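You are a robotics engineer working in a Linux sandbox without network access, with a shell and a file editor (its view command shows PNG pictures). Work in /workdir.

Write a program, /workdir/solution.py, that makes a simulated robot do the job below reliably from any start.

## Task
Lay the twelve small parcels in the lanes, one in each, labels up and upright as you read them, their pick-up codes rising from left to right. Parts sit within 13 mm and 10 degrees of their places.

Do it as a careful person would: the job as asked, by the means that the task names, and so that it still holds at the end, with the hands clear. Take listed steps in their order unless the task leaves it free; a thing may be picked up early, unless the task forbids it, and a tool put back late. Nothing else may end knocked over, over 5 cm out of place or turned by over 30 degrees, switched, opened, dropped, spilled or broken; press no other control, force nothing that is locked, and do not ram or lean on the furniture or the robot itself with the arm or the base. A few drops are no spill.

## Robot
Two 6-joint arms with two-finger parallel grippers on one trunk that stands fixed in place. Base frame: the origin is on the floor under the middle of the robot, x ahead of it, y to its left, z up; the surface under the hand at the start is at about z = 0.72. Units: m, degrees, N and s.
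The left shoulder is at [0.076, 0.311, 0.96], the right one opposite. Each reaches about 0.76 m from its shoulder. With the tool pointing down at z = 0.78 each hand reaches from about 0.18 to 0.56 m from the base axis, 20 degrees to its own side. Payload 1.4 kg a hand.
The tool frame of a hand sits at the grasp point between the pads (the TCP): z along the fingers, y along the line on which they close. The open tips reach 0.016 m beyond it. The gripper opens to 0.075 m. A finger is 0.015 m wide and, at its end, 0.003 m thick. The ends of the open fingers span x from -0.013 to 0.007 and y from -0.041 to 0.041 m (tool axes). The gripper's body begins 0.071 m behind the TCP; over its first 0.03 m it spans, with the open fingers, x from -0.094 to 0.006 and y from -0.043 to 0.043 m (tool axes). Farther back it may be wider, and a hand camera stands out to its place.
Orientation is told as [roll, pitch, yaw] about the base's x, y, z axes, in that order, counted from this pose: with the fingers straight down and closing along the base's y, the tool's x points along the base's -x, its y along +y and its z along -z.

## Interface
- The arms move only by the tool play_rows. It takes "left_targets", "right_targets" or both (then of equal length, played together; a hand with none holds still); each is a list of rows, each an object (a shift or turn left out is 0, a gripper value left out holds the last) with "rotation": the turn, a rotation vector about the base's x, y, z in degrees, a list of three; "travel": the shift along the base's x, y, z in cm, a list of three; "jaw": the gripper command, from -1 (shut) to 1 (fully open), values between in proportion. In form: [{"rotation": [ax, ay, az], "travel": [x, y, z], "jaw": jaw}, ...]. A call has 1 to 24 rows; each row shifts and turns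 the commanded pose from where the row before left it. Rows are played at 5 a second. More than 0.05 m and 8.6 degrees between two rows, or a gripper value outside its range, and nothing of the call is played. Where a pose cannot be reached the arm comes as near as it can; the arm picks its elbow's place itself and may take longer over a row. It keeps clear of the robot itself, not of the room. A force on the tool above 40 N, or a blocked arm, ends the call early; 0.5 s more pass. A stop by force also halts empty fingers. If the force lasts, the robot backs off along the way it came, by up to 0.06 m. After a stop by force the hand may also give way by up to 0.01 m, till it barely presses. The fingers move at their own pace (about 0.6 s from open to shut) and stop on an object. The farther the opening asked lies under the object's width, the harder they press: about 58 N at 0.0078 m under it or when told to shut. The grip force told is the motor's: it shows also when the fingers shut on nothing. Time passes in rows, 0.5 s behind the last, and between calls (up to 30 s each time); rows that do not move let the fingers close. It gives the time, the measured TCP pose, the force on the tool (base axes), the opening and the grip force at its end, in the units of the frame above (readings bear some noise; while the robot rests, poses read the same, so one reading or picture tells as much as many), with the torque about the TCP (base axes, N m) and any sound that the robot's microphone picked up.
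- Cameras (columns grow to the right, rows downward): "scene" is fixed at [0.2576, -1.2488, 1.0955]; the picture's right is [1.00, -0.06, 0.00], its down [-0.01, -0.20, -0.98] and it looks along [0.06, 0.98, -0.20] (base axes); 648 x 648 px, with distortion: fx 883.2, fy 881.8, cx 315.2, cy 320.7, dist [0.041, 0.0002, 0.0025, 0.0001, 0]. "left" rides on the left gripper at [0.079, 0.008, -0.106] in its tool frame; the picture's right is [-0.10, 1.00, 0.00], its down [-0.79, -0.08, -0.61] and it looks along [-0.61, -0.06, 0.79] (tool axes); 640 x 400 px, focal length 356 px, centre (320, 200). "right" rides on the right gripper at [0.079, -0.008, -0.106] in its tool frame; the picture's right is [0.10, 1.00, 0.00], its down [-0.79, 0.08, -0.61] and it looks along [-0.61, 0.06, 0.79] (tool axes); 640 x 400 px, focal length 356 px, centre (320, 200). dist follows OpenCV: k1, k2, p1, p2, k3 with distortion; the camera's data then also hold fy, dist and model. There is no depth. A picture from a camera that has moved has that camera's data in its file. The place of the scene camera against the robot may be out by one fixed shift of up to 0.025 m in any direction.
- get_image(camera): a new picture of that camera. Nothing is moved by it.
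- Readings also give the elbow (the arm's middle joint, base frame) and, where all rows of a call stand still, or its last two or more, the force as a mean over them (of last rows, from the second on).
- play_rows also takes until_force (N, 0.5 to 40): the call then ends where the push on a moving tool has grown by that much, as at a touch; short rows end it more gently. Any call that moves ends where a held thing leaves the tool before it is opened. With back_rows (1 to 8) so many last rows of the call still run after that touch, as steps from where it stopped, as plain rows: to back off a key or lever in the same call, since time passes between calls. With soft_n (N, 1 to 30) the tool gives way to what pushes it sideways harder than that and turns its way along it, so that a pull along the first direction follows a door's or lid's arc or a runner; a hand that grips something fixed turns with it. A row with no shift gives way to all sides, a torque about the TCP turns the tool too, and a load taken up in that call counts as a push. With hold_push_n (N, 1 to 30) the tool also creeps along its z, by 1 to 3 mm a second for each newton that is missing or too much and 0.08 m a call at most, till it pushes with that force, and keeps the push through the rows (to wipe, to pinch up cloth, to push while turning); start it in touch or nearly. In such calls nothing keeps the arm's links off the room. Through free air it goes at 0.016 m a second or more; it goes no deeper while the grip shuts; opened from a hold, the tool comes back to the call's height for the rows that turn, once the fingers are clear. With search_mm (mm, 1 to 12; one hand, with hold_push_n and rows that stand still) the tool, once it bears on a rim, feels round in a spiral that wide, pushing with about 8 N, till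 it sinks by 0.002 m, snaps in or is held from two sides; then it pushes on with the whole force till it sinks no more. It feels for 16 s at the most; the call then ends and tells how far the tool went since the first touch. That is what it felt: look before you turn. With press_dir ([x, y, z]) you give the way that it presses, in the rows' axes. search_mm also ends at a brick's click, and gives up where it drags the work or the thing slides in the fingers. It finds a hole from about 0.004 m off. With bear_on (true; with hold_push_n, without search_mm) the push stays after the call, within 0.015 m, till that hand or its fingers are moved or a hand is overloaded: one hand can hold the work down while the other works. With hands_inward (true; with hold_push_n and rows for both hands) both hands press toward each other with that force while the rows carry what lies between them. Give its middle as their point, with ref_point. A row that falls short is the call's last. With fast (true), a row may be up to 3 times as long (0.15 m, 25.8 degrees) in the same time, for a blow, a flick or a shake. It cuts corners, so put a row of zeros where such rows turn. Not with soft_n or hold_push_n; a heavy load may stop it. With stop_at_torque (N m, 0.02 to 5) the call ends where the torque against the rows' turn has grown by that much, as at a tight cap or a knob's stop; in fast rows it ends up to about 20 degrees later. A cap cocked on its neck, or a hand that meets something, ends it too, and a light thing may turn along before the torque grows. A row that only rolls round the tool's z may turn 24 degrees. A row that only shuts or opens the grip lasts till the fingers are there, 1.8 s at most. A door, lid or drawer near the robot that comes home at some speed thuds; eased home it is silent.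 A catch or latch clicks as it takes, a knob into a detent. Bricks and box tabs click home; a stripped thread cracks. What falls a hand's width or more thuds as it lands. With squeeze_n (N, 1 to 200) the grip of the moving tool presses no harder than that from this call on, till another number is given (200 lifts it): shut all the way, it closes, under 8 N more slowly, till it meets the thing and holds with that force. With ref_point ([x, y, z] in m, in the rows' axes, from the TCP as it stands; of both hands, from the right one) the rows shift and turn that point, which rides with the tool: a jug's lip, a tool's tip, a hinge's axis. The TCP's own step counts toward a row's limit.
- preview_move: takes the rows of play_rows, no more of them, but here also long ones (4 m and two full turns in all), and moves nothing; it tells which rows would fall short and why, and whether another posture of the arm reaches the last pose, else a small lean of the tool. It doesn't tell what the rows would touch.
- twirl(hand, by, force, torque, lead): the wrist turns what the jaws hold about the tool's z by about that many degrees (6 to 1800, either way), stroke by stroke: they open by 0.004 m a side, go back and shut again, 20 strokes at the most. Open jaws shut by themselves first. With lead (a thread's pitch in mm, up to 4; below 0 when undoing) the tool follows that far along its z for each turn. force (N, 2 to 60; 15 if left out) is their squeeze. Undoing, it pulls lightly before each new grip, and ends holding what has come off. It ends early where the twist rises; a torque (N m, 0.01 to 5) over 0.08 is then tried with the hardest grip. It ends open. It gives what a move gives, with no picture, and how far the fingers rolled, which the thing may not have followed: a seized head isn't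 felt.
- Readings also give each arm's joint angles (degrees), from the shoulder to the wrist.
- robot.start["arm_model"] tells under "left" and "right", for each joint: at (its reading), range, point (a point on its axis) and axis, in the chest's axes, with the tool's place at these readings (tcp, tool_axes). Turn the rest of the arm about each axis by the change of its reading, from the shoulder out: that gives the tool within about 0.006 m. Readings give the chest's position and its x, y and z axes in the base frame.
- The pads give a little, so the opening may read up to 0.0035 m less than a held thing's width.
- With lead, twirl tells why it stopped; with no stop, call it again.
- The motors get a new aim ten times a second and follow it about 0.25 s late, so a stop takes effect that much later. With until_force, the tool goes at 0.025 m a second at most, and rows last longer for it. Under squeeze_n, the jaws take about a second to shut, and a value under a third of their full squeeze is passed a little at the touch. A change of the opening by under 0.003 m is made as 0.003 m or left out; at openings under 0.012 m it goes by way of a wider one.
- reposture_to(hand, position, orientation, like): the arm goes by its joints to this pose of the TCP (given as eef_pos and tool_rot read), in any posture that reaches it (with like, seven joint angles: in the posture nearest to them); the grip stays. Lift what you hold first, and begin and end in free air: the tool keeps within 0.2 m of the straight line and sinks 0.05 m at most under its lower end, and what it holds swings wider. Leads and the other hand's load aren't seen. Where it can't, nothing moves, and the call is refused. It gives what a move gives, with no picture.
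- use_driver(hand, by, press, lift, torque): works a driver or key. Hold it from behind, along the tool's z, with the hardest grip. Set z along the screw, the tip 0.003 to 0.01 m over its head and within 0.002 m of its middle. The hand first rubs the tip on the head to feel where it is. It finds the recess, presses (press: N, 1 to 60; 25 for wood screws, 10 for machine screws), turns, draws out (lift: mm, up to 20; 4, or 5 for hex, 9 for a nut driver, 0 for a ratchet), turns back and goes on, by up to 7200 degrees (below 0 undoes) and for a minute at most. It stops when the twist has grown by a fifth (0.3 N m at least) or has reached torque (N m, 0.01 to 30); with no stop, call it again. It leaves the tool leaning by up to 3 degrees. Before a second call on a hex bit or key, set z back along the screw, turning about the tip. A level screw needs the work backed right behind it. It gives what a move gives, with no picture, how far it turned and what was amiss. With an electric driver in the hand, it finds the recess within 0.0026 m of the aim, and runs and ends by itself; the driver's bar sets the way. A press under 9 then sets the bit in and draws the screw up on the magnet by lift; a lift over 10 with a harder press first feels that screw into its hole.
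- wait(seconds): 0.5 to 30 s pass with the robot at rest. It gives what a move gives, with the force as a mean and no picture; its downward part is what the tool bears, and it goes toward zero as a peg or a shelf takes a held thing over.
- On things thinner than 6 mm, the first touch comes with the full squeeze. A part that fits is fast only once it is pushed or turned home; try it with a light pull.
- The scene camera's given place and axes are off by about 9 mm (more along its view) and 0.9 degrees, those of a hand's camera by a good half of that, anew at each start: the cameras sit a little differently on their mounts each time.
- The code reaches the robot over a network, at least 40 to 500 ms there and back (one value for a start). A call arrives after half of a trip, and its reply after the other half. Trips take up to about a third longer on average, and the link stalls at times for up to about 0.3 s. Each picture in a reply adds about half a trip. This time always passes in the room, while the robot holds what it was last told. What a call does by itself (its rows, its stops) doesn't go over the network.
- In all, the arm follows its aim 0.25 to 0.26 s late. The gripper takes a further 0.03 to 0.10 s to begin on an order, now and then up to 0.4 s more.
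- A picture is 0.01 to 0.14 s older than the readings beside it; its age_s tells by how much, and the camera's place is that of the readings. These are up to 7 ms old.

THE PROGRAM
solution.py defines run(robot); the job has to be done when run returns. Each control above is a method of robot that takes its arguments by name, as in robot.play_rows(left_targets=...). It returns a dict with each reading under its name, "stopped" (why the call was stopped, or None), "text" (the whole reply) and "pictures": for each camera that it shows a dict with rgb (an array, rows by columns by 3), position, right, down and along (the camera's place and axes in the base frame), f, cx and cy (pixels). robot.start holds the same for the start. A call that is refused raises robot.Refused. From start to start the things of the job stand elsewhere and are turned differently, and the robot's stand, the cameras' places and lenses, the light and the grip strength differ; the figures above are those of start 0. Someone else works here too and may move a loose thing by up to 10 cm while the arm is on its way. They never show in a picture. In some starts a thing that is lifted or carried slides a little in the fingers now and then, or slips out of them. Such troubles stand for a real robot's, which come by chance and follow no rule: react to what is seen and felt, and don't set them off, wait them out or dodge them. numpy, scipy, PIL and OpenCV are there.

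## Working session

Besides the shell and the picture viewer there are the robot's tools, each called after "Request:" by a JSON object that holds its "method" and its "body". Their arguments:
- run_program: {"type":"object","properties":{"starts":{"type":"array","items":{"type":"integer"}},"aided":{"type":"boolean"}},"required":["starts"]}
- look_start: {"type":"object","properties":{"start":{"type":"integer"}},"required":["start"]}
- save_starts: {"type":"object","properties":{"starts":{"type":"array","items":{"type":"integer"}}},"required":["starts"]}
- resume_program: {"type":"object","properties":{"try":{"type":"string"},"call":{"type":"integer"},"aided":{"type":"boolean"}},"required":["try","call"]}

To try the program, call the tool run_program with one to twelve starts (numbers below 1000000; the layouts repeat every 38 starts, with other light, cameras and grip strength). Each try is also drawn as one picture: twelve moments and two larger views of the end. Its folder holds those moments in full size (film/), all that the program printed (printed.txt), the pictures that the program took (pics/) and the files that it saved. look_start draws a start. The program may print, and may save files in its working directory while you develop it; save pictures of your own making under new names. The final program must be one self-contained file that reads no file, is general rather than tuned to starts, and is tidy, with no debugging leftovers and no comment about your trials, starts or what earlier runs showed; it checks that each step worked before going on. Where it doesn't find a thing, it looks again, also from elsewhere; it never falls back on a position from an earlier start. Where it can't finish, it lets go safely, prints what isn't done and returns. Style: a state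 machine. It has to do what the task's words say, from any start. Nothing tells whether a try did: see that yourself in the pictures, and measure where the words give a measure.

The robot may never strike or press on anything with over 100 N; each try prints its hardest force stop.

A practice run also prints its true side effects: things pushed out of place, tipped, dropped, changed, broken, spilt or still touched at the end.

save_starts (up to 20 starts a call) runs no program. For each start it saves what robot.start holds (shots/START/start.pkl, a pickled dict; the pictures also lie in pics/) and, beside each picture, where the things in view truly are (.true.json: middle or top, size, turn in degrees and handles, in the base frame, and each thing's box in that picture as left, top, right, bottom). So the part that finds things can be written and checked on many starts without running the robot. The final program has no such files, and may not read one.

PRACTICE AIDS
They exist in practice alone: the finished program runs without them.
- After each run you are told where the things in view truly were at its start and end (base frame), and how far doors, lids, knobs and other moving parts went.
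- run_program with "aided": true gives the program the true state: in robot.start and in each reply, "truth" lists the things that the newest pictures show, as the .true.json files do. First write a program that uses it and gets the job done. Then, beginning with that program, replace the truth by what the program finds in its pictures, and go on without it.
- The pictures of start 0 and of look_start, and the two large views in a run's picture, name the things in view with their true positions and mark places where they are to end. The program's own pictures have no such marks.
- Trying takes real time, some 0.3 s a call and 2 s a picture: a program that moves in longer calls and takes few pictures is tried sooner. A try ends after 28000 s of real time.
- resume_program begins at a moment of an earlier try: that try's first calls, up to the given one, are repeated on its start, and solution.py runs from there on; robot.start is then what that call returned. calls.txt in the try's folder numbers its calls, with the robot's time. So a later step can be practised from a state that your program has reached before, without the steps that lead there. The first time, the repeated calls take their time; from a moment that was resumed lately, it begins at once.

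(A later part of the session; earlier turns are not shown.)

Request:
{"method": "run_program", "body": {"starts": [35,1,2,3]}}

```text
start 35: the program ran to its end; ended at 125 s after 76 calls; force stops 0; side effects: none; picture: runs/012_start35/film.png
truly, at the start (base frame, m): small parcel middle [0.289, -0.127, 0.737], turned -90.0 degrees; small parcel middle [0.567, -0.115, 0.738], turned 180.0 degrees; small parcel middle [0.291, 0.127, 0.734], turned 71.0 degrees; small parcel middle [0.275, -0.329, 0.741], turned -107.0 degrees; small parcel middle [0.281, 0.258, 0.735], turned 69.0 degrees; small parcel middle [0.304, 0.48, 0.738], turned -153.0 degrees; small parcel middle [0.47, 0.374, 0.747], turned -90.0 degrees; small parcel middle [0.287, -0.048, 0.741], turned 92.0 degrees; small parcel middle [0.279, 0.356, 0.739], turned -90.0 degrees; small parcel middle [0.47, 0.086, 0.746], turned -90.0 degrees; small parcel middle [0.3, -0.223, 0.737], turned 94.0 degrees; small parcel middle [0.282, 0.031, 0.739], turned -94.0 degrees
truly, at the end (base frame, m): small parcel middle [0.289, -0.127, 0.737], turned -90.0 degrees; small parcel middle [0.469, -0.085, 0.758], turned 178.0 degrees; small parcel middle [0.291, 0.127, 0.734], turned 71.0 degrees; small parcel middle [0.275, -0.329, 0.741], turned -107.0 degrees; small parcel middle [0.281, 0.258, 0.735], turned 69.0 degrees; small parcel middle [0.304, 0.48, 0.738], turned -153.0 degrees; small parcel middle [0.47, 0.374, 0.747], turned -90.0 degrees; small parcel middle [0.287, -0.048, 0.741], turned 92.0 degrees; small parcel middle [0.279, 0.356, 0.739], turned -90.0 degrees; small parcel middle [0.47, 0.086, 0.746], turned -90.0 degrees; small parcel middle [0.3,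 -0.223, 0.737], turned 94.0 degrees; small parcel middle [0.282, 0.031, 0.739], turned -94.0 degrees
LIFT_OUT ended early: the left hand fell short
RECOVER ended early: stopped in row 3 (left hand): the arm was blocked (hand on something outside); the commanded pose is now the measured one
RECOVER ended early: the right hand fell short
RECOVER ended early: the right hand fell short
RECOVER ended early: the right hand fell short
RECOVER ended early: the right hand fell short
RECOVER ended early: the right hand fell short
RECOVER ended early: the right hand fell short
RECOVER ended early: the right hand fell short
RECOVER ended early: the right hand fell short
RECOVER ended early: the right hand fell short
RECOVER ended early: the right hand fell short
RECOVER ended early: the right hand fell short
RECOVER ended early: the right hand fell short
RECOVER ended early: the right hand fell short
RECOVER ended early: the right hand fell short
RECOVER ended early: the right hand fell short
RECOVER ended early: the right hand fell short
RECOVER ended early: the right hand fell short
RECOVER ended early: the right hand fell short
RECOVER ended early: the right hand fell short
Not in place: 7021, 7340, 7053, 7120, 7012, 7280, 7146, 7304, 7035, 7415, unread, unread

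start 1: the program ran to its end; ended at 814 s after 402 calls; force stops 0; side effects: none; picture: runs/012_start1/film.png
truly, at the start (base frame, m): 
truly, at the end (base frame, m): small parcel middle [0.521, 0.445, 0.749], turned -90.0 degrees; small parcel middle [0.52, 0.373, 0.75], turned -90.0 degrees; small parcel middle [0.521, 0.227, 0.753], turned -91.0 degrees; small parcel middle [0.521, 0.156, 0.747], turned -90.0 degrees; small parcel middle [0.518, 0.085, 0.75], turned -90.0 degrees; small parcel middle [0.52, 0.014, 0.747], turned -89.0 degrees; small parcel middle [0.519, -0.06, 0.753], turned -90.0 degrees; small parcel middle [0.518, -0.131, 0.751], turned -90.0 degrees; small parcel middle [0.522, -0.202, 0.746], turned -90.0 degrees; small parcel middle [0.518, -0.275, 0.749], turned -90.0 degrees; small parcel middle [0.518, -0.346, 0.751], turned -89.0 degrees
All parcels lie in their lanes.

start 2: the program ran to its end; ended at 958 s after 485 calls; force stops 0; side effects: none; picture: runs/012_start2/film.png
truly, at the start (base frame, m): 
truly, at the end (base frame, m): small parcel middle [0.574, 0.393, 0.749], turned -91.0 degrees; small parcel middle [0.571, 0.323, 0.75], turned -90.0 degrees; small parcel middle [0.571, 0.25, 0.746], turned -90.0 degrees; small parcel middle [0.568, 0.177, 0.753], turned -90.0 degrees; small parcel middle [0.571, 0.105, 0.747], turned -90.0 degrees; small parcel middle [0.569, 0.034, 0.75], turned -90.0 degrees; small parcel middle [0.571, -0.039, 0.747], turned -89.0 degrees; small parcel middle [0.569, -0.109, 0.753], turned -90.0 degrees; small parcel middle [0.571, -0.181, 0.751], turned -91.0 degrees; small parcel middle [0.572, -0.253, 0.746], turned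 -90.0 degrees; small parcel middle [0.57, -0.323, 0.749], turned -91.0 degrees; small parcel middle [0.57, -0.4, 0.751], turned -91.0 degrees; door lever middle [0.189, 0.822, 1.021], turned to -0.0 degrees (shut 0.0, open 40.0)
truly, parts that move: door lever turns from 0 (shut) to 40 (open) degrees: -0 at the start, -0 to -0 on the way, -0 at the end
All parcels lie in their lanes.

start 3: the program ran to its end; ended at 1422 s after 678 calls; force stops 0; side effects: none; picture: runs/012_start3/film.png
truly, at the start (base frame, m): 
truly, at the end (base frame, m): small parcel middle [0.575, 0.444, 0.749], turned -90.0 degrees; small parcel middle [0.571, 0.372, 0.75], turned -90.0 degrees; small parcel middle [0.571, 0.299, 0.746], turned -90.0 degrees; small parcel middle [0.571, 0.228, 0.753], turned -90.0 degrees; small parcel middle [0.571, 0.156, 0.747], turned -90.0 degrees; small parcel middle [0.568, 0.082, 0.75], turned -90.0 degrees; small parcel middle [0.572, 0.01, 0.747], turned -88.0 degrees; small parcel middle [0.569, -0.058, 0.753], turned -90.0 degrees; small parcel middle [0.57, -0.131, 0.751], turned -90.0 degrees; small parcel middle [0.57, -0.202, 0.746], turned -90.0 degrees; small parcel middle [0.567, -0.276, 0.749], turned -91.0 degrees; small parcel middle [0.57, -0.345, 0.751], turned -91.0 degrees; door lever middle [0.189, 0.872, 1.021], turned to -0.0 degrees (shut 0.0, open 40.0)
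truly, parts that move: door lever turns from 0 (shut) to 40 (open) degrees: -0 at the start, -0 to -0 on the way, -0 at the end
PICK_UP ended early: stopped in row 5 (left hand): the held thing left the tool; the commanded pose is now the measured one
PICK_UP ended early: stopped in row 7 (right hand): the held thing left the tool; the commanded pose is now the measured one
SET_DOWN ended early: stopped in row 3 (right hand): the held thing left the tool; the commanded pose is now the measured one
SET_DOWN ended early: stopped in row 3 (right hand): the held thing left the tool; the commanded pose is now the measured one
SET_DOWN ended early: stopped in row 3 (left hand): the held thing left the tool; the commanded pose is now the measured one
All parcels lie in their lanes.
```

```bash
cd /workdir; ls; ls runs | tail -20; wc -l src/*.py; cat dev/brief.sh
```

```text
dev
pics
runs
shots
solution.py
src
start0
tmp
007_start22
007_start26
007_start28
007_start32
007_start33
007_start35
007_start4
008_start24
009_start24
010_start24
010_start26
010_start28
010_start35
010_start7
010_start9
011_start35
012_start1
012_start2
012_start3
012_start35
  146 src/10_geometry.py
  317 src/20_calibration.py
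  256 src/30_labels.py
  184 src/35_parcels.py
  121 src/40_space.py
  138 src/45_arms.py
  173 src/50_planner.py
  488 src/60_job.py
 1823 total
#!/bin/bash
# compact log
grep -v -E '  sway|  settle| (PICK_UP|SET_DOWN|CHECK|CHOOSE|INSPECT|HAND_OVER|ROUTE)$' runs/$1/notes.txt | grep -v '^  0\.\|^ *-\?[0-9]\.[0-9]* ' | sed -E "s/Grip\(hand='(.)[a-z]*', facing=/G(\1 /; s/offset=//; s/pitch=//; s/array//; s/np.float64//; s/\(7, (.), (.), (.)\)/7\1\2\3/g; s/  +/ /g" | cut -c1-170
```

```bash
cd /workdir; cat src/45_arms.py; cat src/60_job.py
```

```text
# ----------------------------------------------------------------------------
# Moving the arms and looking
# ----------------------------------------------------------------------------

SQUEEZE, TOUCH, CLASP = 25.0, 20.0, 8.0   # newtons
BRISK, SLOW = 0.035, 0.010    # metres a row
ROW_TURN, ROWS_A_CALL = 7.5, 24
EASING = (0.45, 0.15)         # of a last row, left for two shorter ones


class Stopped(Exception):
    """A move ended early."""


class Arms:
    """Both arms, steered by true poses in the table frame."""

    def __init__(self, robot):
        self.robot, self.reading, self.calibration = robot, robot.start, Calibration()
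        self.bias = {hand: np.zeros(3) for hand in SIDE}
        self.bias = {hand: self.drift(hand, robot.start["pictures"][hand]) for hand in SIDE}

    def told(self, hand):
        """The hand's pose as read, in the base frame."""
        roll, pitch, yaw = self.reading[hand + "_tool_rot"]
        return (shift(*self.reading[hand + "_eef_pos"] + self.bias[hand])
                @ turn("z", yaw) @ turn("y", pitch) @ turn("x", roll))

    def drift(self, hand, picture):
        """How far a picture's camera is from where the last reading has it."""
        return picture["position"] - apply(self.told(hand), CAMERA_MOUNT[hand][:3, 3])

    def joints(self, hand):
        return joints_for(inverse(SHOULDER[hand]) @ self.told(hand))

    def pose(self, hand):
        return self.calibration.hand_pose(hand, self.joints(hand))

    def gap(self, hand):
        return self.reading[hand + "_finger_gap"]

    def rows(self, hand, legs, stride):
        """Rows of even length along each leg, a list of poses, from where the hand is."""
        rows, last, joints = [], self.told(hand), [self.joints(hand)]
        for leg in legs:
            joints = np.r_[joints[-1:], self.calibration.joints(hand, np.array(leg))]
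            aims = [last] + [SHOULDER[hand] @ forward(q) for q in joints[1:]]
            steps = np.array([between(*pair) for pair in itertools.pairwise(aims)])
            lengths = 1e-6 + np.max([np.linalg.norm(steps[:, :3], axis=1) / stride,
                                     np.linalg.norm(steps[:, 3:], axis=1) / ROW_TURN,
                                     abs(np.diff(joints, axis=0)).max(axis=1) / ROW_TURN], axis=0)
            marks = np.r_[0, lengths.cumsum()]
            count = math.ceil(marks[-1])
            ticks = np.r_[1:count, count - np.array(EASING if leg is legs[-1] else ()), count]
            for mark in ticks / count * marks[-1]:
                index = np.searchsorted(marks, mark) - 1
                aim = moved(aims[index], steps[index] * (mark - marks[index]) / lengths[index])
                step, last = between(last, aim), aim
                rows.append({"travel": (100 * step[:3]).tolist(), "rotation": step[3:].tolist()})
        return rows

    def play(self, rows, **options):
        """Plays {hand: rows}, the shorter list held at its end."""
        count = max(map(len, rows.values()))
        rows = {hand: own + [{}] * (count - len(own)) for hand, own in rows.items()}
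        size = math.ceil(count / math.ceil(count / ROWS_A_CALL))
        for first in range(0, count, size):
            targets = {hand + "_targets": own[first:first + size] for hand, own in rows.items()}
            self.reading = self.robot.play_rows(**targets, **options)
            if self.reading["stopped"]:
                raise Stopped(self.reading["stopped"])

    def move(self, hand, *legs, stride=BRISK, gap=None, **options):
        rows = self.rows(hand, legs, stride)
        if gap is not None:
            rows[0]["jaw"] = jaw_for(gap)
        self.play({hand: rows}, **options)
        if apart(self.pose(hand), legs[-1][-1])[0] > 0.03:
            raise Stopped(f"the {hand} hand fell short")

    def settle(self, hand, pose, within, **options):
        """Makes up for the arm's friction till it rests this near a pose, along the hand's axes."""
        for _ in range(4):
            off = relative(pose, self.pose(hand))
            note(self, '  settle', off * MM, self.joints(hand)[2], self.reading[hand + '_contact_force'])
            if (abs(off[:3]) < within).all() and np.linalg.norm(off[3:]) < 1.2:
                return
            self.move(hand, [pose], stride=SLOW, **options)

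    def feel_way(self, hand, pose, within):
        """Goes gently to a pose, or until it touches; returns how far from it the hand stays."""
        with contextlib.suppress(Stopped):
            self.move(hand, line(self.pose(hand), pose), stride=SLOW, until_force=TOUCH)
            self.settle(hand, pose, within, until_force=TOUCH)
        return apart(self.pose(hand), pose)[0]

    def carry_between(self, middle, path):
        """Presses both hands toward a point between them and takes it along a path of points."""
        to_base = inverse(self.calibration.base)[:3, :3]
        rows, steps = [{}] * 6, np.diff(path, axis=0)
        length = np.linalg.norm(steps, axis=1).sum()
        for step in steps:
            count = math.ceil(np.linalg.norm(step) / length * 15)
            rows += [{"travel": (100 * to_base @ step / count).tolist()}] * count
        self.play({hand: rows for hand in SIDE}, hands_inward=True, hold_push_n=CLASP,
                  ref_point=(to_base @ (middle - self.pose("right")[:3, 3])).tolist())

    def set_gap(self, hand, gap):
        self.play({hand: [{"jaw": jaw_for(gap)}]}, squeeze_n=SQUEEZE)

    def look(self, hand):
        """A picture from the hand's camera, taken once the arm has stopped swaying."""
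        for _ in range(3):
            picture = self.robot.get_image(camera=hand)["pictures"][hand]
            note(self, '  sway', self.drift(hand, picture) * 1e3, self.joints(hand)[2])
            if np.linalg.norm(self.drift(hand, picture)) < 0.0013:
                break
            self.reading = self.robot.wait(seconds=0.5)
        view = View(hand, picture, self.gap(hand))
        view.place(self.calibration)
        view.hide_gripper(self.calibration.mount(hand), 6)
        return view


def jaw_for(gap):
    return float(np.clip(2 * gap / WIDEST - 1, -1, 1))


def line(start, end):
    return [moved(start, share * between(start, end)) for share in np.linspace(0, 1, 7)[1:]]


def raised(pose, height=CARRY_HEIGHT):
    return shift(z=max(0.0, height - pose[2, 3])) @ pose


def is_low(pose):
    return pose[2, 3] < CARRY_HEIGHT - 0.02
# ----------------------------------------------------------------------------
# The job, as a state machine
# ----------------------------------------------------------------------------

# Survey stations of the left hand, mirrored for the right one: the point looked at (x, y),
# the hand's yaw, pitch and roll, and the camera's distance.
STATIONS = [(-0.14, 0.45, -40, 12, 0, 0.28), (-0.09, 0.38, -20, 0, 0, 0.28),
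            (0.06, 0.38, 0, 12, 0, 0.28), (-0.10, 0.38, 55, 0, 0, 0.30),
            (-0.18, 0.32, 40, 12, 0, 0.28), (-0.25, 0.32, 0, 12, 0, 0.31),
            (-0.15, 0.32, -20, 18, 0, 0.31), (-0.02, 0.30, 0, -25, 0, 0.28),
            (-0.10, 0.22, 0, 5, -22, 0.32), (-0.21, 0.23, 40, 18, 0, 0.31),
            (-0.23, 0.19, 0, 12, 0, 0.31), (0.04, 0.13, 0, 0, 0, 0.28),
            (0.00, 0.08, -40, 18, 0, 0.31), (-0.10, 0.08, -65, -5, 0, 0.29)]
LOW_LABELS, HIGH_LABELS = 0.041, 0.072   # on the floor, and on another parcel
PEERING_GAP = 0.013    # fingers this close hide little of a picture
PAD_GIVE = 0.001
HOVER = 0.070          # of the grasp point over a seat, with the fingertips above any parcel
FOR_GRASP = (0.0035, 0.0013, 0.0025)   # how near the hand has to be, along its axes
FOR_RELEASE = (0.0020, 0.0015, 0.0025)


class State(enum.Enum):
    ORIENT = enum.auto()
    SURVEY = enum.auto()
    CHOOSE = enum.auto()
    LIFT_OUT = enum.auto()
    INSPECT = enum.auto()
    PICK_UP = enum.auto()
    HAND_OVER = enum.auto()
    ROUTE = enum.auto()
    SET_DOWN = enum.auto()
    CHECK = enum.auto()
    RECOVER = enum.auto()
    FINISH = enum.auto()


MOST_VISITS = {State.ORIENT: 3, State.SURVEY: 20, State.CHOOSE: 90, State.RECOVER: 20}


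class Job:
    def __init__(self, robot):
        self.arms = Arms(robot)
        self.first_views = [View(hand, robot.start["pictures"][hand], self.arms.gap(hand))
                            for hand in SIDE]
        self.calibrated = False
        self.parcels = []
        self.lost = []            # parcels that the last survey did not find again
        self.blocked = []         # what was felt in the way since the last survey
        self.failures = []        # grasps and releases (hand, pose) that went wrong
        self.surveyed = False     # nothing has been touched since the last survey
        self.parcel = self.grip = self.seat = None   # the move in hand
        self.aim = None           # the grasp or release that it has come to
        self.hold = None          # the held parcel's pose in the hand
        self.visits = collections.Counter()

    def run(self):
        state = State.ORIENT
        while state is not State.FINISH and self.visits[state] < MOST_VISITS.get(state, math.inf):
            self.visits[state] += 1
            note(self, state.name)
            try:
                state = getattr(self, state.name.lower())()
            except (Stopped, self.arms.robot.Refused) as reason:
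                print(f"{state.name} ended early: {reason}")
                note(self, 'STOP', reason)
                state = State.RECOVER
        self.finish()

    # -- what is known --

    def space(self):
        space = Space(self.arms.calibration, self.parcels + self.lost + self.blocked, self.failures)
        return space if self.hold is None else space.without(self.parcel)

    def lane_of(self, parcel):
        """Its rank among the codes read so far; a middle lane while its own is unread."""
        if parcel.code is None:
            return LANES // 2
        return sum(other.code is not None and other.code < parcel.code
                   for other in self.parcels + self.lost)

    def in_place(self, parcel):
        if parcel.code is None or not parcel.face_up or not parcel.flat:
            return False
        distance, angle = apart(lane_seat(self.lane_of(parcel)), parcel.seat)
        return distance < 0.009 and angle < 6

    def setbacks(self, parcel):
        return sum(parcel.covers(pose[:3, 3], 0.02) for _, pose in self.failures)

    def holds(self, hand):
        shut = self.arms.reading[hand + "_gripper_force"] > SQUEEZE / 4
        return shut and -0.012 < self.arms.gap(hand) - self.parcel.size[1] < 0.006

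    # -- moving about --

    def way(self, hand, pose):
        """The legs by which a hand goes up, if it is low, across, and down to a pose that is low."""
        here, load = self.arms.pose(hand), ()
        if self.hold is not None and hand == self.grip.hand:
            load = np.c_[apply(self.hold, CORNERS * self.parcel.size), np.zeros(len(CORNERS))]
        over = raised(pose) if is_low(pose) else pose
        across = self.space().way(hand, raised(here), over, self.arms.gap(hand), load)
        legs = [line(here, raised(here)), across] if is_low(here) else [across[1:]]
        return legs + [line(over, pose)] if is_low(pose) else legs

    def go(self, hand, pose, gap=None):
        self.arms.move(hand, *self.way(hand, pose), gap=gap)

    def go_both(self, poses, gap):
        rows = {hand: self.arms.rows(hand, self.way(hand, pose), BRISK)
                for hand, pose in poses.items()}
        for own in rows.values():
            own[0]["jaw"] = jaw_for(gap)
        self.arms.play(rows)

    def rest_pose(self, hand):
        return self.arms.calibration.base @ shift(0.29, 0.44 * SIDE[hand], 0.95)

    def park(self, hand):
        if apart(self.arms.pose(hand), self.rest_pose(hand))[0] > 0.03:
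            self.go(hand, self.rest_pose(hand))

    def withdraw(self, hand):
        """Opens a hand that is stretched out sideways and draws it back."""
        self.arms.set_gap(hand, WIDEST)
        here = self.arms.pose(hand)
        self.arms.move(hand, line(here, here @ shift(z=STAND_OFF)), stride=2 * SLOW)

    # -- looking --

    def sweep(self, aside):
        """Takes both cameras through the survey stations; returns their pictures."""
        views, resting = [], {hand: self.rest_pose(hand) for hand in SIDE}
        self.go_both(resting, PEERING_GAP)
        for stations in zip(STATIONS, reversed(STATIONS)):
            poses = {}
            for (hand, side), (x, y, yaw, pitch, roll, distance) in zip(SIDE.items(), stations):
                target = x + aside / 2, side * y + aside, 0.035
                pose = self.space().viewpoint(hand, target, side * yaw, pitch, side * roll, distance)
                if pose is not None:
                    poses[hand] = pose
            if poses:
                self.go_both(poses, PEERING_GAP)
                views += [self.arms.look(hand) for hand in poses]
        self.go_both(resting, PEERING_GAP)
        return views

    def calibrate(self, views):
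        self.calibrated = self.arms.calibration.fit(views + self.first_views)
        note(self, 'calibration', self.calibrated, self.arms.calibration.values)
        for view in views:
            view.hide_gripper(self.arms.calibration.mount(view.hand), 6)
        return self.calibrated

    def look_at(self, hand, parcel, yaw):
        """Takes a picture of a lying parcel; returns it, or None if the hand cannot."""
        pose = self.space().viewpoint(hand, parcel.mark, yaw, distance=0.21 if parcel.face_up else 0.28)
        if pose is None:
            return None
        self.go(hand, pose, WIDEST)
        return self.arms.look(hand)

    def look_closer(self, parcel):
        """Two more pictures of a parcel, by the hand on its side."""
        hand = "left" if parcel.pose[1, 3] > self.arms.calibration.base[1, 3] else "right"
        views = [self.look_at(hand, parcel, yaw) for yaw in (-25, 25)]
        self.park(hand)
        return [view for view in views if view is not None]

    def follow(self, view):
        """Brings the chosen parcel's pose up to date; tells whether the view shows it."""
        parcel = self.parcel
        if not parcel.face_up:
            pose, _, share = fit_box({view: brown(view)}, parcel.pose, parcel.size, 0.0001)
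            note(self, 'box', share, relative(parcel.pose, pose) * MM)
            if share > 0.55:
                parcel.pose = pose
            return share > 0.55
        label = follow_label(view, parcel.code, parcel.pose @ parcel.label)
        note(self, 'label', label is not None and relative(parcel.pose @ parcel.label, label) * MM)
        if label is not None:
            parcel.locate(label, trust=0.5)
        return label is not None

    def sight(self):
        """Looks for the chosen parcel from where the hand is and, failing that, from elsewhere."""
        hand = self.grip.hand
        if self.follow(self.arms.look(hand)):
            return True
        view = self.look_at(hand, self.parcel, heading(self.arms.pose(hand)))
< truncated lines 330-334 >
...f.parcel
        view, mount = self.arms.look(hand), self.arms.calibration.mount(hand)
        view.hide_gripper(mount, 0, fingers=())
        here = view.pose @ inverse(mount)
        expected = here @ self.hold @ parcel.label
        label = held_label(view, parcel.code, expected)
        note(self, 'held', label is not None and relative(expected, label) * MM, self.arms.gap(hand))
        if label is not None and (apart(expected, label) > np.array([0.003, 3.5])).any():
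            self.hold = squared(inverse(here) @ label @ inverse(parcel.label))

    # -- grasps and releases --

    def stance(self):
        """Aims at the chosen parcel; returns the pose above the grasp and the opening for it."""
        hand, parcel, grip = self.grip.hand, self.parcel, self.grip.over_seat(self.parcel)
        self.aim, gap = (hand, parcel.seat @ grip), parcel.size[1] + 2 * LEAST_PLAY
        spare = self.space().without(parcel).room(hand, self.aim[1][None], gap)[1][0] - 0.002
        return parcel.seat @ shift(z=HOVER - grip[2, 3]) @ grip, gap + 2 * np.clip(spare, 0, 0.005)

    def release_pose(self):
        """The hand's pose that lays the held parcel level on its seat, or as nearly as the arm can."""
        tilted = np.array([self.lying() @ turn("y", tilt) for tilt in sorted(range(-30, 31, 3), key=abs)])
        bottoms = apply(tilted, CORNERS * self.parcel.size)[..., 2].min(axis=1)
        tilted[:, 2, 3] += self.seat[2, 3] + 0.001 - bottoms
        poses = tilted @ inverse(self.hold)
        turning, clearance = Space(self.arms.calibration, []).room(self.grip.hand, poses, self.parcel.size[1])
        return poses[np.argmax((turning > 1) & (clearance > -0.004))]

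    def lying(self):
        """The held parcel's pose once it is on its seat."""
        return self.seat @ shift(z=self.parcel.size[2] / 2) @ turn("x", 0 if self.hold[2, 2] > 0 else 180)

    def let_go(self):
        """Opens the fingers just enough; where something keeps them from it, a little higher."""
        arms, hand, width = self.arms, self.grip.hand, self.parcel.size[1]
        for _ in range(3):
            arms.set_gap(hand, width + 2 * LEAST_PLAY)
            if arms.gap(hand) > width + LEAST_PLAY:
                return True
            note(self, 'jam', arms.gap(hand), width)
            arms.set_gap(hand, 0.0)
            arms.move(hand, [shift(z=0.004) @ arms.pose(hand)], stride=SLOW)
        return False

    # -- states --

    def orient(self):
        """Finds the rack roughly."""
        self.arms.calibration = Calibration()
        for x, pitch in ((0.27, 0), (0.33, 0), (0.27, 15), (0.36, -12)):
            self.arms.play({hand: self.arms.rows(hand, [line(
                self.arms.pose(hand), shift(x, 0.28 * side, 0.28) @ turn("y", pitch))], BRISK)
                for hand, side in SIDE.items()})
            views = [self.arms.look(hand) for hand in SIDE]
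            rack = locate_rack(views)
            if rack is not None:
                self.first_views += views
                self.arms.calibration = Calibration(*rack)
                return State.SURVEY
        return State.FINISH

    def survey(self):
        """Finds all parcels; while some are missing it looks again, from other places."""
        known = {parcel.code: parcel for parcel in self.parcels + self.lost if parcel.code}
        self.parcel, self.aim, self.blocked, views, labels = None, None, [], [], []
        for attempt in range(3):
            fresh = self.sweep(0.02 * ((self.visits[State.SURVEY] + attempt) % 3 - 1))
            if not self.calibrated and not self.calibrate(fresh):
                return State.ORIENT
            views += fresh
            labels += labels_at(fresh, LOW_LABELS)
            self.parcels = find_parcels(views, labels, known)
            if len(self.parcels) < LANES:
                labels += labels_at(fresh, HIGH_LABELS)
                self.parcels = find_parcels(views, labels, known)
            closer = [view for parcel in self.parcels if parcel.sightings == 1 and parcel.code not in known
                      for view in self.look_closer(parcel)]
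            if closer:
                views += closer
                labels += labels_at(closer, LOW_LABELS)
                self.parcels = find_parcels(views, labels, known)
            note(self, 'parcels', self.parcels)
            if len(self.parcels) == LANES:
                break
        missing = [parcel for parcel in known.values() if parcel not in self.parcels]
        self.lost, self.surveyed = missing[:LANES - len(self.parcels)], True
        return State.CHOOSE

    def choose(self):
        """Picks the next move; parcels that keep giving trouble are left for last."""
        self.aim = None
        for patience in (2, 6):
            waiting = [parcel for parcel in self.parcels
                       if not self.in_place(parcel) and self.setbacks(parcel) < patience]
            for self.parcel in waiting:
                if self.parcel.pose[0, 3] > RACK_BACK and clasp(self.space(), self.parcel):
                    return State.LIFT_OUT
            move = next_move(self.space(), self.parcels, waiting, self.lane_of)
            if move is not None:
                self.parcel, self.grip, self.seat = move
                note(self, 'move', self.parcel.code, self.parcel.pose[:3, 3], round(heading(self.parcel.pose)), self.grip, self.seat is not None and (self.seat[:3, 3].round(3), round(heading(self.seat))))
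                return State.INSPECT
        return State.FINISH if self.surveyed else State.SURVEY

    def lift_out(self):
        """Clasps a parcel that lies too near the wall for a grip, and brings it forward."""
        arms, parcel = self.arms, self.parcel
        poses, seat = clasp(self.space(), parcel)
        self.aim, self.surveyed = ("right", poses["right"]), False
        self.go_both({hand: shift(z=CLASP_LIFT) @ pose for hand, pose in poses.items()}, 0.0)
        for hand, pose in poses.items():
            arms.settle(hand, shift(z=CLASP_LIFT) @ pose, FOR_GRASP)
            if arms.feel_way(hand, pose, FOR_GRASP) > 0.008:
                return State.RECOVER
        path = [parcel.seat, shift(z=CLASP_LIFT) @ parcel.seat, shift(z=CLASP_LIFT) @ seat, seat]
        arms.carry_between(parcel.pose[:3, 3], np.array(path)[:, :3, 3])
        note(self, 'clasped', [between(poses[hand], arms.pose(hand)) * MM for hand in SIDE], arms.reading['text'])
        for hand, side in SIDE.items():
            aside = shift(y=side * CLASP_PLAY) @ arms.pose(hand)
            arms.move(hand, [aside], line(aside, raised(aside)), stride=SLOW)
        return State.SURVEY

    def inspect(self):
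        """Looks at the parcel from right above it, as it may have been moved."""
        hand, parcel, before = self.grip.hand, self.parcel, self.parcel.pose
        misplaced = not self.in_place(parcel)
        self.park(other_hand(hand))
        above, gap = self.stance()
        self.go(hand, self.space().vantage(hand, above, parcel.mark, gap), gap)
        if not self.sight():
            self.failures.append(self.aim)
            return State.SURVEY
        changed = (abs(relative(before, parcel.pose)) > [0.01, 0.006, 0.006, 6, 8, 4]).any()
        return State.CHOOSE if changed or (misplaced and self.in_place(parcel)) else State.PICK_UP

    def pick_up(self):
        arms, hand, parcel = self.arms, self.grip.hand, self.parcel
        above, gap = self.stance()
        self.surveyed, grasp = False, self.aim[1]
        if is_low(arms.pose(hand)) or apart(arms.pose(hand), above)[0] < 0.02:
            arms.move(hand, [above], stride=2 * SLOW)
        else:
            self.go(hand, above, gap)
        arms.settle(hand, above, FOR_GRASP)
        if arms.feel_way(hand, grasp, FOR_GRASP) > 0.008:
            return State.RECOVER
        arms.set_gap(hand, 0.0)
        note(self, 'shut', relative(grasp, arms.pose(hand)) * MM, arms.gap(hand), arms.reading[hand + '_gripper_force'])
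        if not self.holds(hand):
            return State.RECOVER
        parcel.size[1] = arms.gap(hand) + PAD_GIVE
        self.aim, self.hold = None, squared(inverse(arms.pose(hand)) @ parcel.pose)
        arms.move(hand, line(grasp, raised(shift(z=0.03) @ grasp)), stride=2 * SLOW)
        if not self.holds(hand):
            return State.RECOVER
        return State.SET_DOWN if parcel.face_up else State.HAND_OVER

    def hand_over(self):
        """Turns a parcel label up: the other hand takes it by the opposite face."""
        arms, parcel, giver = self.arms, self.parcel, self.grip.hand
        taker = other_hand(giver)
        taking = Grip(taker, 0, -GRIP_OFFSET, -18)
        poses = meeting(self.space(), parcel, self.grip, taking)
        if poses is None:
            return State.RECOVER
        self.go(giver, poses[0])
        self.go(taker, poses[1] @ shift(z=STAND_OFF), WIDEST)
        if not self.holds(giver):
            return State.RECOVER
        parcel.pose = arms.pose(giver) @ self.hold
        labels = spot_labels(arms.look(taker), parcel.pose @ shift(z=parcel.size[2] / 2), (0.18, 0.12))
        note(self, 'read', [(l, c, relative(parcel.pose @ parcel.label, p) * MM) for l, c, p in labels])
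        if labels:
            _, parcel.code, label = max(labels, key=lambda found: found[0])
            parcel.pose = label @ inverse(parcel.label)
            self.hold = squared(inverse(arms.pose(giver)) @ parcel.pose)
        facing = 0 if parcel.pose[:3, 0] @ poses[1][:3, 0] > 0 else 180
        taking = Grip(taker, facing, taking.offset, taking.pitch)
        grasp = parcel.pose @ shift(z=-parcel.size[2] / 2) @ taking.over_seat(parcel)
        note(self, 'grasp', between(poses[1], grasp) * MM)
        near = grasp @ shift(z=0.045)
        arms.move(taker, line(arms.pose(taker), near), stride=SLOW)
        arms.settle(taker, near, FOR_GRASP)
        if arms.feel_way(taker, grasp, FOR_GRASP) > 0.008:
            return State.RECOVER
        arms.set_gap(taker, 0.0)
        note(self, 'taken', between(grasp, arms.pose(taker)) * MM, arms.gap(taker), arms.gap(giver))
        if not self.holds(taker):
            return State.RECOVER
        self.grip, self.hold = taking, squared(inverse(arms.pose(taker)) @ parcel.pose)
        self.withdraw(giver)
        self.park(giver)
        return State.ROUTE

    def route(self):
        """Finds a seat for the parcel in hand."""
        direct = self.parcel.code is not None and self.hold[2, 2] > 0
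        costs, seats = routes(self.space(), self.parcel, self.lane_of(self.parcel), direct)
        index = GRIPS.index(self.grip)
        self.seat = seats[index]
        note(self, 'onward', costs[index], self.seat[:3, 3], heading(self.seat))
        return State.SET_DOWN if costs[index] < np.inf else State.FINISH

    def set_down(self):
        arms, hand, parcel = self.arms, self.grip.hand, self.parcel
        self.aim = hand, self.release_pose()
        self.go(hand, raised(self.aim[1]))
        if not self.holds(hand):
            return State.RECOVER
        if parcel.code is not None and self.hold[2, 2] > 0:
            self.review_hold()
        release = self.release_pose()
        above = shift(z=0.018) @ release
        arms.move(hand, line(arms.pose(hand), raised(release)), line(raised(release), above),
                  stride=1.5 * SLOW)
        arms.settle(hand, above, FOR_RELEASE)
        short = arms.feel_way(hand, release, FOR_GRASP)
        note(self, 'down', between(release, arms.pose(hand)) * MM, arms.reading[hand + '_contact_force'])
        if short > 0.012 or not self.holds(hand) or not self.let_go():
            self.blocked.append(Parcel(self.lying(), parcel.size, parcel.carton))
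            return State.RECOVER
        parcel.pose, self.hold, self.aim = self.lying(), None, None
        return State.CHECK

    def check(self):
        """Lifts the open hand off the parcel and sees where it has come to lie."""
        hand, here = self.grip.hand, self.arms.pose(self.grip.hand)
        above = raised(here, self.seat[2, 3] + HOVER)
        vantage = self.space().vantage(hand, above, self.parcel.mark, self.arms.gap(hand))
        self.arms.move(hand, line(here, above), line(above, vantage), stride=1.5 * SLOW)
        unknown = self.blocked or (self.parcel.face_up and self.parcel.code is None)
        return State.SURVEY if unknown or not self.sight() else State.CHOOSE

    def recover(self):
        """Frees the empty hands; a parcel that is still held is laid down elsewhere."""
        arms = self.arms
        if self.aim is not None:
            self.failures.append(self.aim)
        if self.hold is not None and not self.holds(self.grip.hand):
            self.hold = None
        self.aim, self.surveyed = None, False
        empty = [hand for hand in SIDE if self.hold is None or hand != self.grip.hand]
        for hand in empty:
            here = arms.pose(hand)
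            if here[2, 2] < 0.5:
                self.withdraw(hand)
                continue
            if arms.reading[hand + "_gripper_force"] > 2 and arms.gap(hand) > PEERING_GAP:
                arms.set_gap(hand, arms.gap(hand) + 2 * LEAST_PLAY)
            if is_low(here):
                arms.move(hand, line(here, raised(here)), stride=SLOW)
        for hand in empty:
            self.park(hand)
        if self.hold is not None:
            return State.ROUTE
        return State.SURVEY if self.calibrated else State.ORIENT

    def finish(self):
        """Lays down what is still held, clears the hands away and tells what is left undone."""
        if self.hold is not None:
            hand, here = self.grip.hand, self.arms.pose(self.grip.hand)
            with contextlib.suppress(Stopped, self.arms.robot.Refused):
                self.arms.feel_way(hand, shift(z=LEAST_GRASP - here[2, 3]) @ here, FOR_GRASP)
                self.let_go()
            self.parcel.pose, self.hold = self.arms.pose(hand) @ self.hold, None
        for hand in SIDE:
            with contextlib.suppress(Stopped, self.arms.robot.Refused):
                self.park(hand)
        undone = ["".join(map(str, parcel.code or "unread")) for parcel in self.parcels
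                  if not self.in_place(parcel)]
        if undone:
            print("Not in place:", ", ".join(undone))
        if len(self.parcels) < LANES:
            print(f"{LANES - len(self.parcels)} of the parcels were not found.")
        elif not undone:
            print("All parcels lie in their lanes.")


def other_hand(hand):
    return "left" if hand == "right" else "right"


def squared(hold):
    """A parcel's pose in the hand once the fingers have centred it and turned it square."""
    across = np.array([0.0, np.sign(hold[1, 1]), 0.0])
    along = hold[:3, 0] * [1, 0, 1] / math.hypot(hold[0, 0], hold[2, 0])
    pose = shift(hold[0, 3], 0, hold[2, 3])
    pose[:3, :3] = np.c_[along, across, np.cross(along, across)]
    return pose


def run(robot):
    Job(robot).run()
```

```bash
cd /workdir; tail -60 runs/012_start35/notes.txt | cut -c1-900; ls runs/012_start35; tail -40 runs/012_start35/calls.txt | cut -c1-400
```

```text
  54  180   99.6 RECOVER
   ! 55 stopped in row 3 (left hand): the arm was blocked (hand on something outside); the commanded pose is now the measured one ['left hand out of reach, approached as far as the arm can: row 3 (row 3: the arm would meet the other arm; short by 0.007 m and 0.0 degrees)', 'stopped in row 3 (left hand): the arm was blocked (hand on something outside); the commanded pose is now the measured one']
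  55  182  100.7 STOP stopped in row 3 (left hand): the arm was blocked (hand on something outside); the commanded pose is now the measured one
  55  182  100.7 RECOVER
   ! 56 None ['right hand out of reach, approached as far as the arm can: row 1 (row 1: the arm would meet the other arm; short by 0.009 m and 0.0 degrees)']
  56  183  101.5 STOP the right hand fell short
  56  183  101.5 RECOVER
   ! 57 None ['right hand out of reach, approached as far as the arm can: row 1 (row 1: the arm would meet the other arm; short by 0.009 m and 0.0 degrees)']
  57  183  102.4 STOP the right hand fell short
  57  183  102.4 RECOVER
   ! 58 None ['right hand out of reach, approached as far as the arm can: row 1 (row 1: the arm would meet the other arm; short by 0.009 m and 0.0 degrees)']
  58  185  103.5 STOP the right hand fell short
  58  185  103.5 RECOVER
   ! 59 None ['right hand out of reach, approached as far as the arm can: row 1 (row 1: the arm would meet the other arm; short by 0.009 m and 0.0 degrees)']
  59  186  104.3 STOP the right hand fell short
  59  186  104.3 RECOVER
   ! 60 None ['right hand out of reach, approached as far as the arm can: row 1 (row 1: the arm would meet the other arm; short by 0.009 m and 0.0 degrees)']
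  60  187  105.1 STOP the right hand fell short
  60  187  105.1 RECOVER
   ! 61 None ['right hand out of reach, approached as far as the arm can: row 1 (row 1: the arm would meet the other arm; short by 0.01 m and 0.0 degrees)']
  61  188  106.0 STOP the right hand fell short
  61  188  106.0 RECOVER
   ! 62 None ['right hand out of reach, approached as far as the arm can: row 1 (row 1: the arm would meet the other arm; short by 0.009 m and 0.0 degrees)']
  62  189  106.8 STOP the right hand fell short
  62  189  106.8 RECOVER
   ! 63 None ['right hand out of reach, approached as far as the arm can: row 1 (row 1: the arm would meet the other arm; short by 0.01 m and 0.0 degrees)']
  63  190  107.7 STOP the right hand fell short
  63  190  107.7 RECOVER
   ! 64 None ['right hand out of reach, approached as far as the arm can: row 1 (row 1: the arm would meet the other arm; short by 0.01 m and 0.0 degrees)']
  64  191  108.5 STOP the right hand fell short
  64  191  108.5 RECOVER
   ! 65 None ['right hand out of reach, approached as far as the arm can: row 1 (row 1: the arm would meet the other arm; short by 0.01 m and 0.0 degrees)']
  65  192  109.3 STOP the right hand fell short
  65  192  109.3 RECOVER
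   ! 66 None ['right hand out of reach, approached as far as the arm can: row 1 (row 1: the arm would meet the other arm; short by 0.009 m and 0.0 degrees)']
  66  193  110.2 STOP the right hand fell short
  66  193  110.2 RECOVER
   ! 67 None ['right hand out of reach, approached as far as the arm can: row 1 (row 1: the arm would meet the other arm; short by 0.009 m and 0.0 degrees)']
  67  194  111.0 STOP the right hand fell short
  67  194  111.0 RECOVER
   ! 68 None ['right hand out of reach, approached as far as the arm can: row 1 (row 1: the arm would meet the other arm; short by 0.009 m and 0.0 degrees)']
  68  195  111.8 STOP the right hand fell short
  68  195  111.8 RECOVER
   ! 69 None ['right hand out of reach, approached as far as the arm can: row 1 (row 1: the arm would meet the other arm; short by 0.01 m and 0.0 degrees)']
  69  196  112.7 STOP the right hand fell short
  69  196  112.7 RECOVER
   ! 70 None ['right hand out of reach, approached as far as the arm can: row 1 (row 1: the arm would meet the other arm; short by 0.009 m and 0.0 degrees)']
  70  196  113.5 STOP the right hand fell short
  70  196  113.5 RECOVER
   ! 71 None ['right hand out of reach, approached as far as the arm can: row 1 (row 1: the arm would meet the other arm; short by 0.009 m and 0.0 degrees)']
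  71  197  114.3 STOP the right hand fell short
  71  197  114.3 RECOVER
   ! 72 None ['right hand out of reach, approached as far as the arm can: row 1 (row 1: the arm would meet the other arm; short by 0.009 m and 0.0 degrees)']
  72  199  115.2 STOP the right hand fell short
  72  199  115.2 RECOVER
   ! 73 None ['right hand out of reach, approached as far as the arm can: row 1 (row 1: the arm would meet the other arm; short by 0.009 m and 0.0 degrees)']
  73  200  116.0 STOP the right hand fell short
  73  200  116.0 RECOVER
   ! 74 None ['right hand out of reach, approached as far as the arm can: row 1 (row 1: the arm would meet the other arm; short by 0.009 m and 0.0 degrees)']
  74  200  116.9 STOP the right hand fell short
calls.txt
film
film.png
notes.txt
pics
printed.txt
solution.py
states.pkl
views.pkl
37 37.1 s get_image
38 39.9 s play_rows
39 40.0 s get_image
40 40.2 s get_image
41 42.6 s play_rows
42 42.7 s get_image
43 43.0 s get_image
44 45.5 s play_rows
45 45.7 s get_image
46 45.9 s get_image
47 48.8 s play_rows
48 83.4 s play_rows
49 84.7 s play_rows
50 87.6 s play_rows
51 88.9 s play_rows
52 91.8 s play_rows
53 96.8 s play_rows
54 99.6 s play_rows
55 100.7 s play_rows
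56 101.5 s play_rows
57 102.4 s play_rows
58 103.5 s play_rows
59 104.3 s play_rows
60 105.1 s play_rows
61 106.0 s play_rows
62 106.8 s play_rows
63 107.7 s play_rows
64 108.5 s play_rows
65 109.3 s play_rows
66 110.2 s play_rows
67 111.0 s play_rows
68 111.8 s play_rows
69 112.7 s play_rows
70 113.5 s play_rows
71 114.3 s play_rows
72 115.2 s play_rows
73 116.0 s play_rows
74 116.9 s play_rows
75 121.1 s play_rows
76 124.9 s play_rows
```

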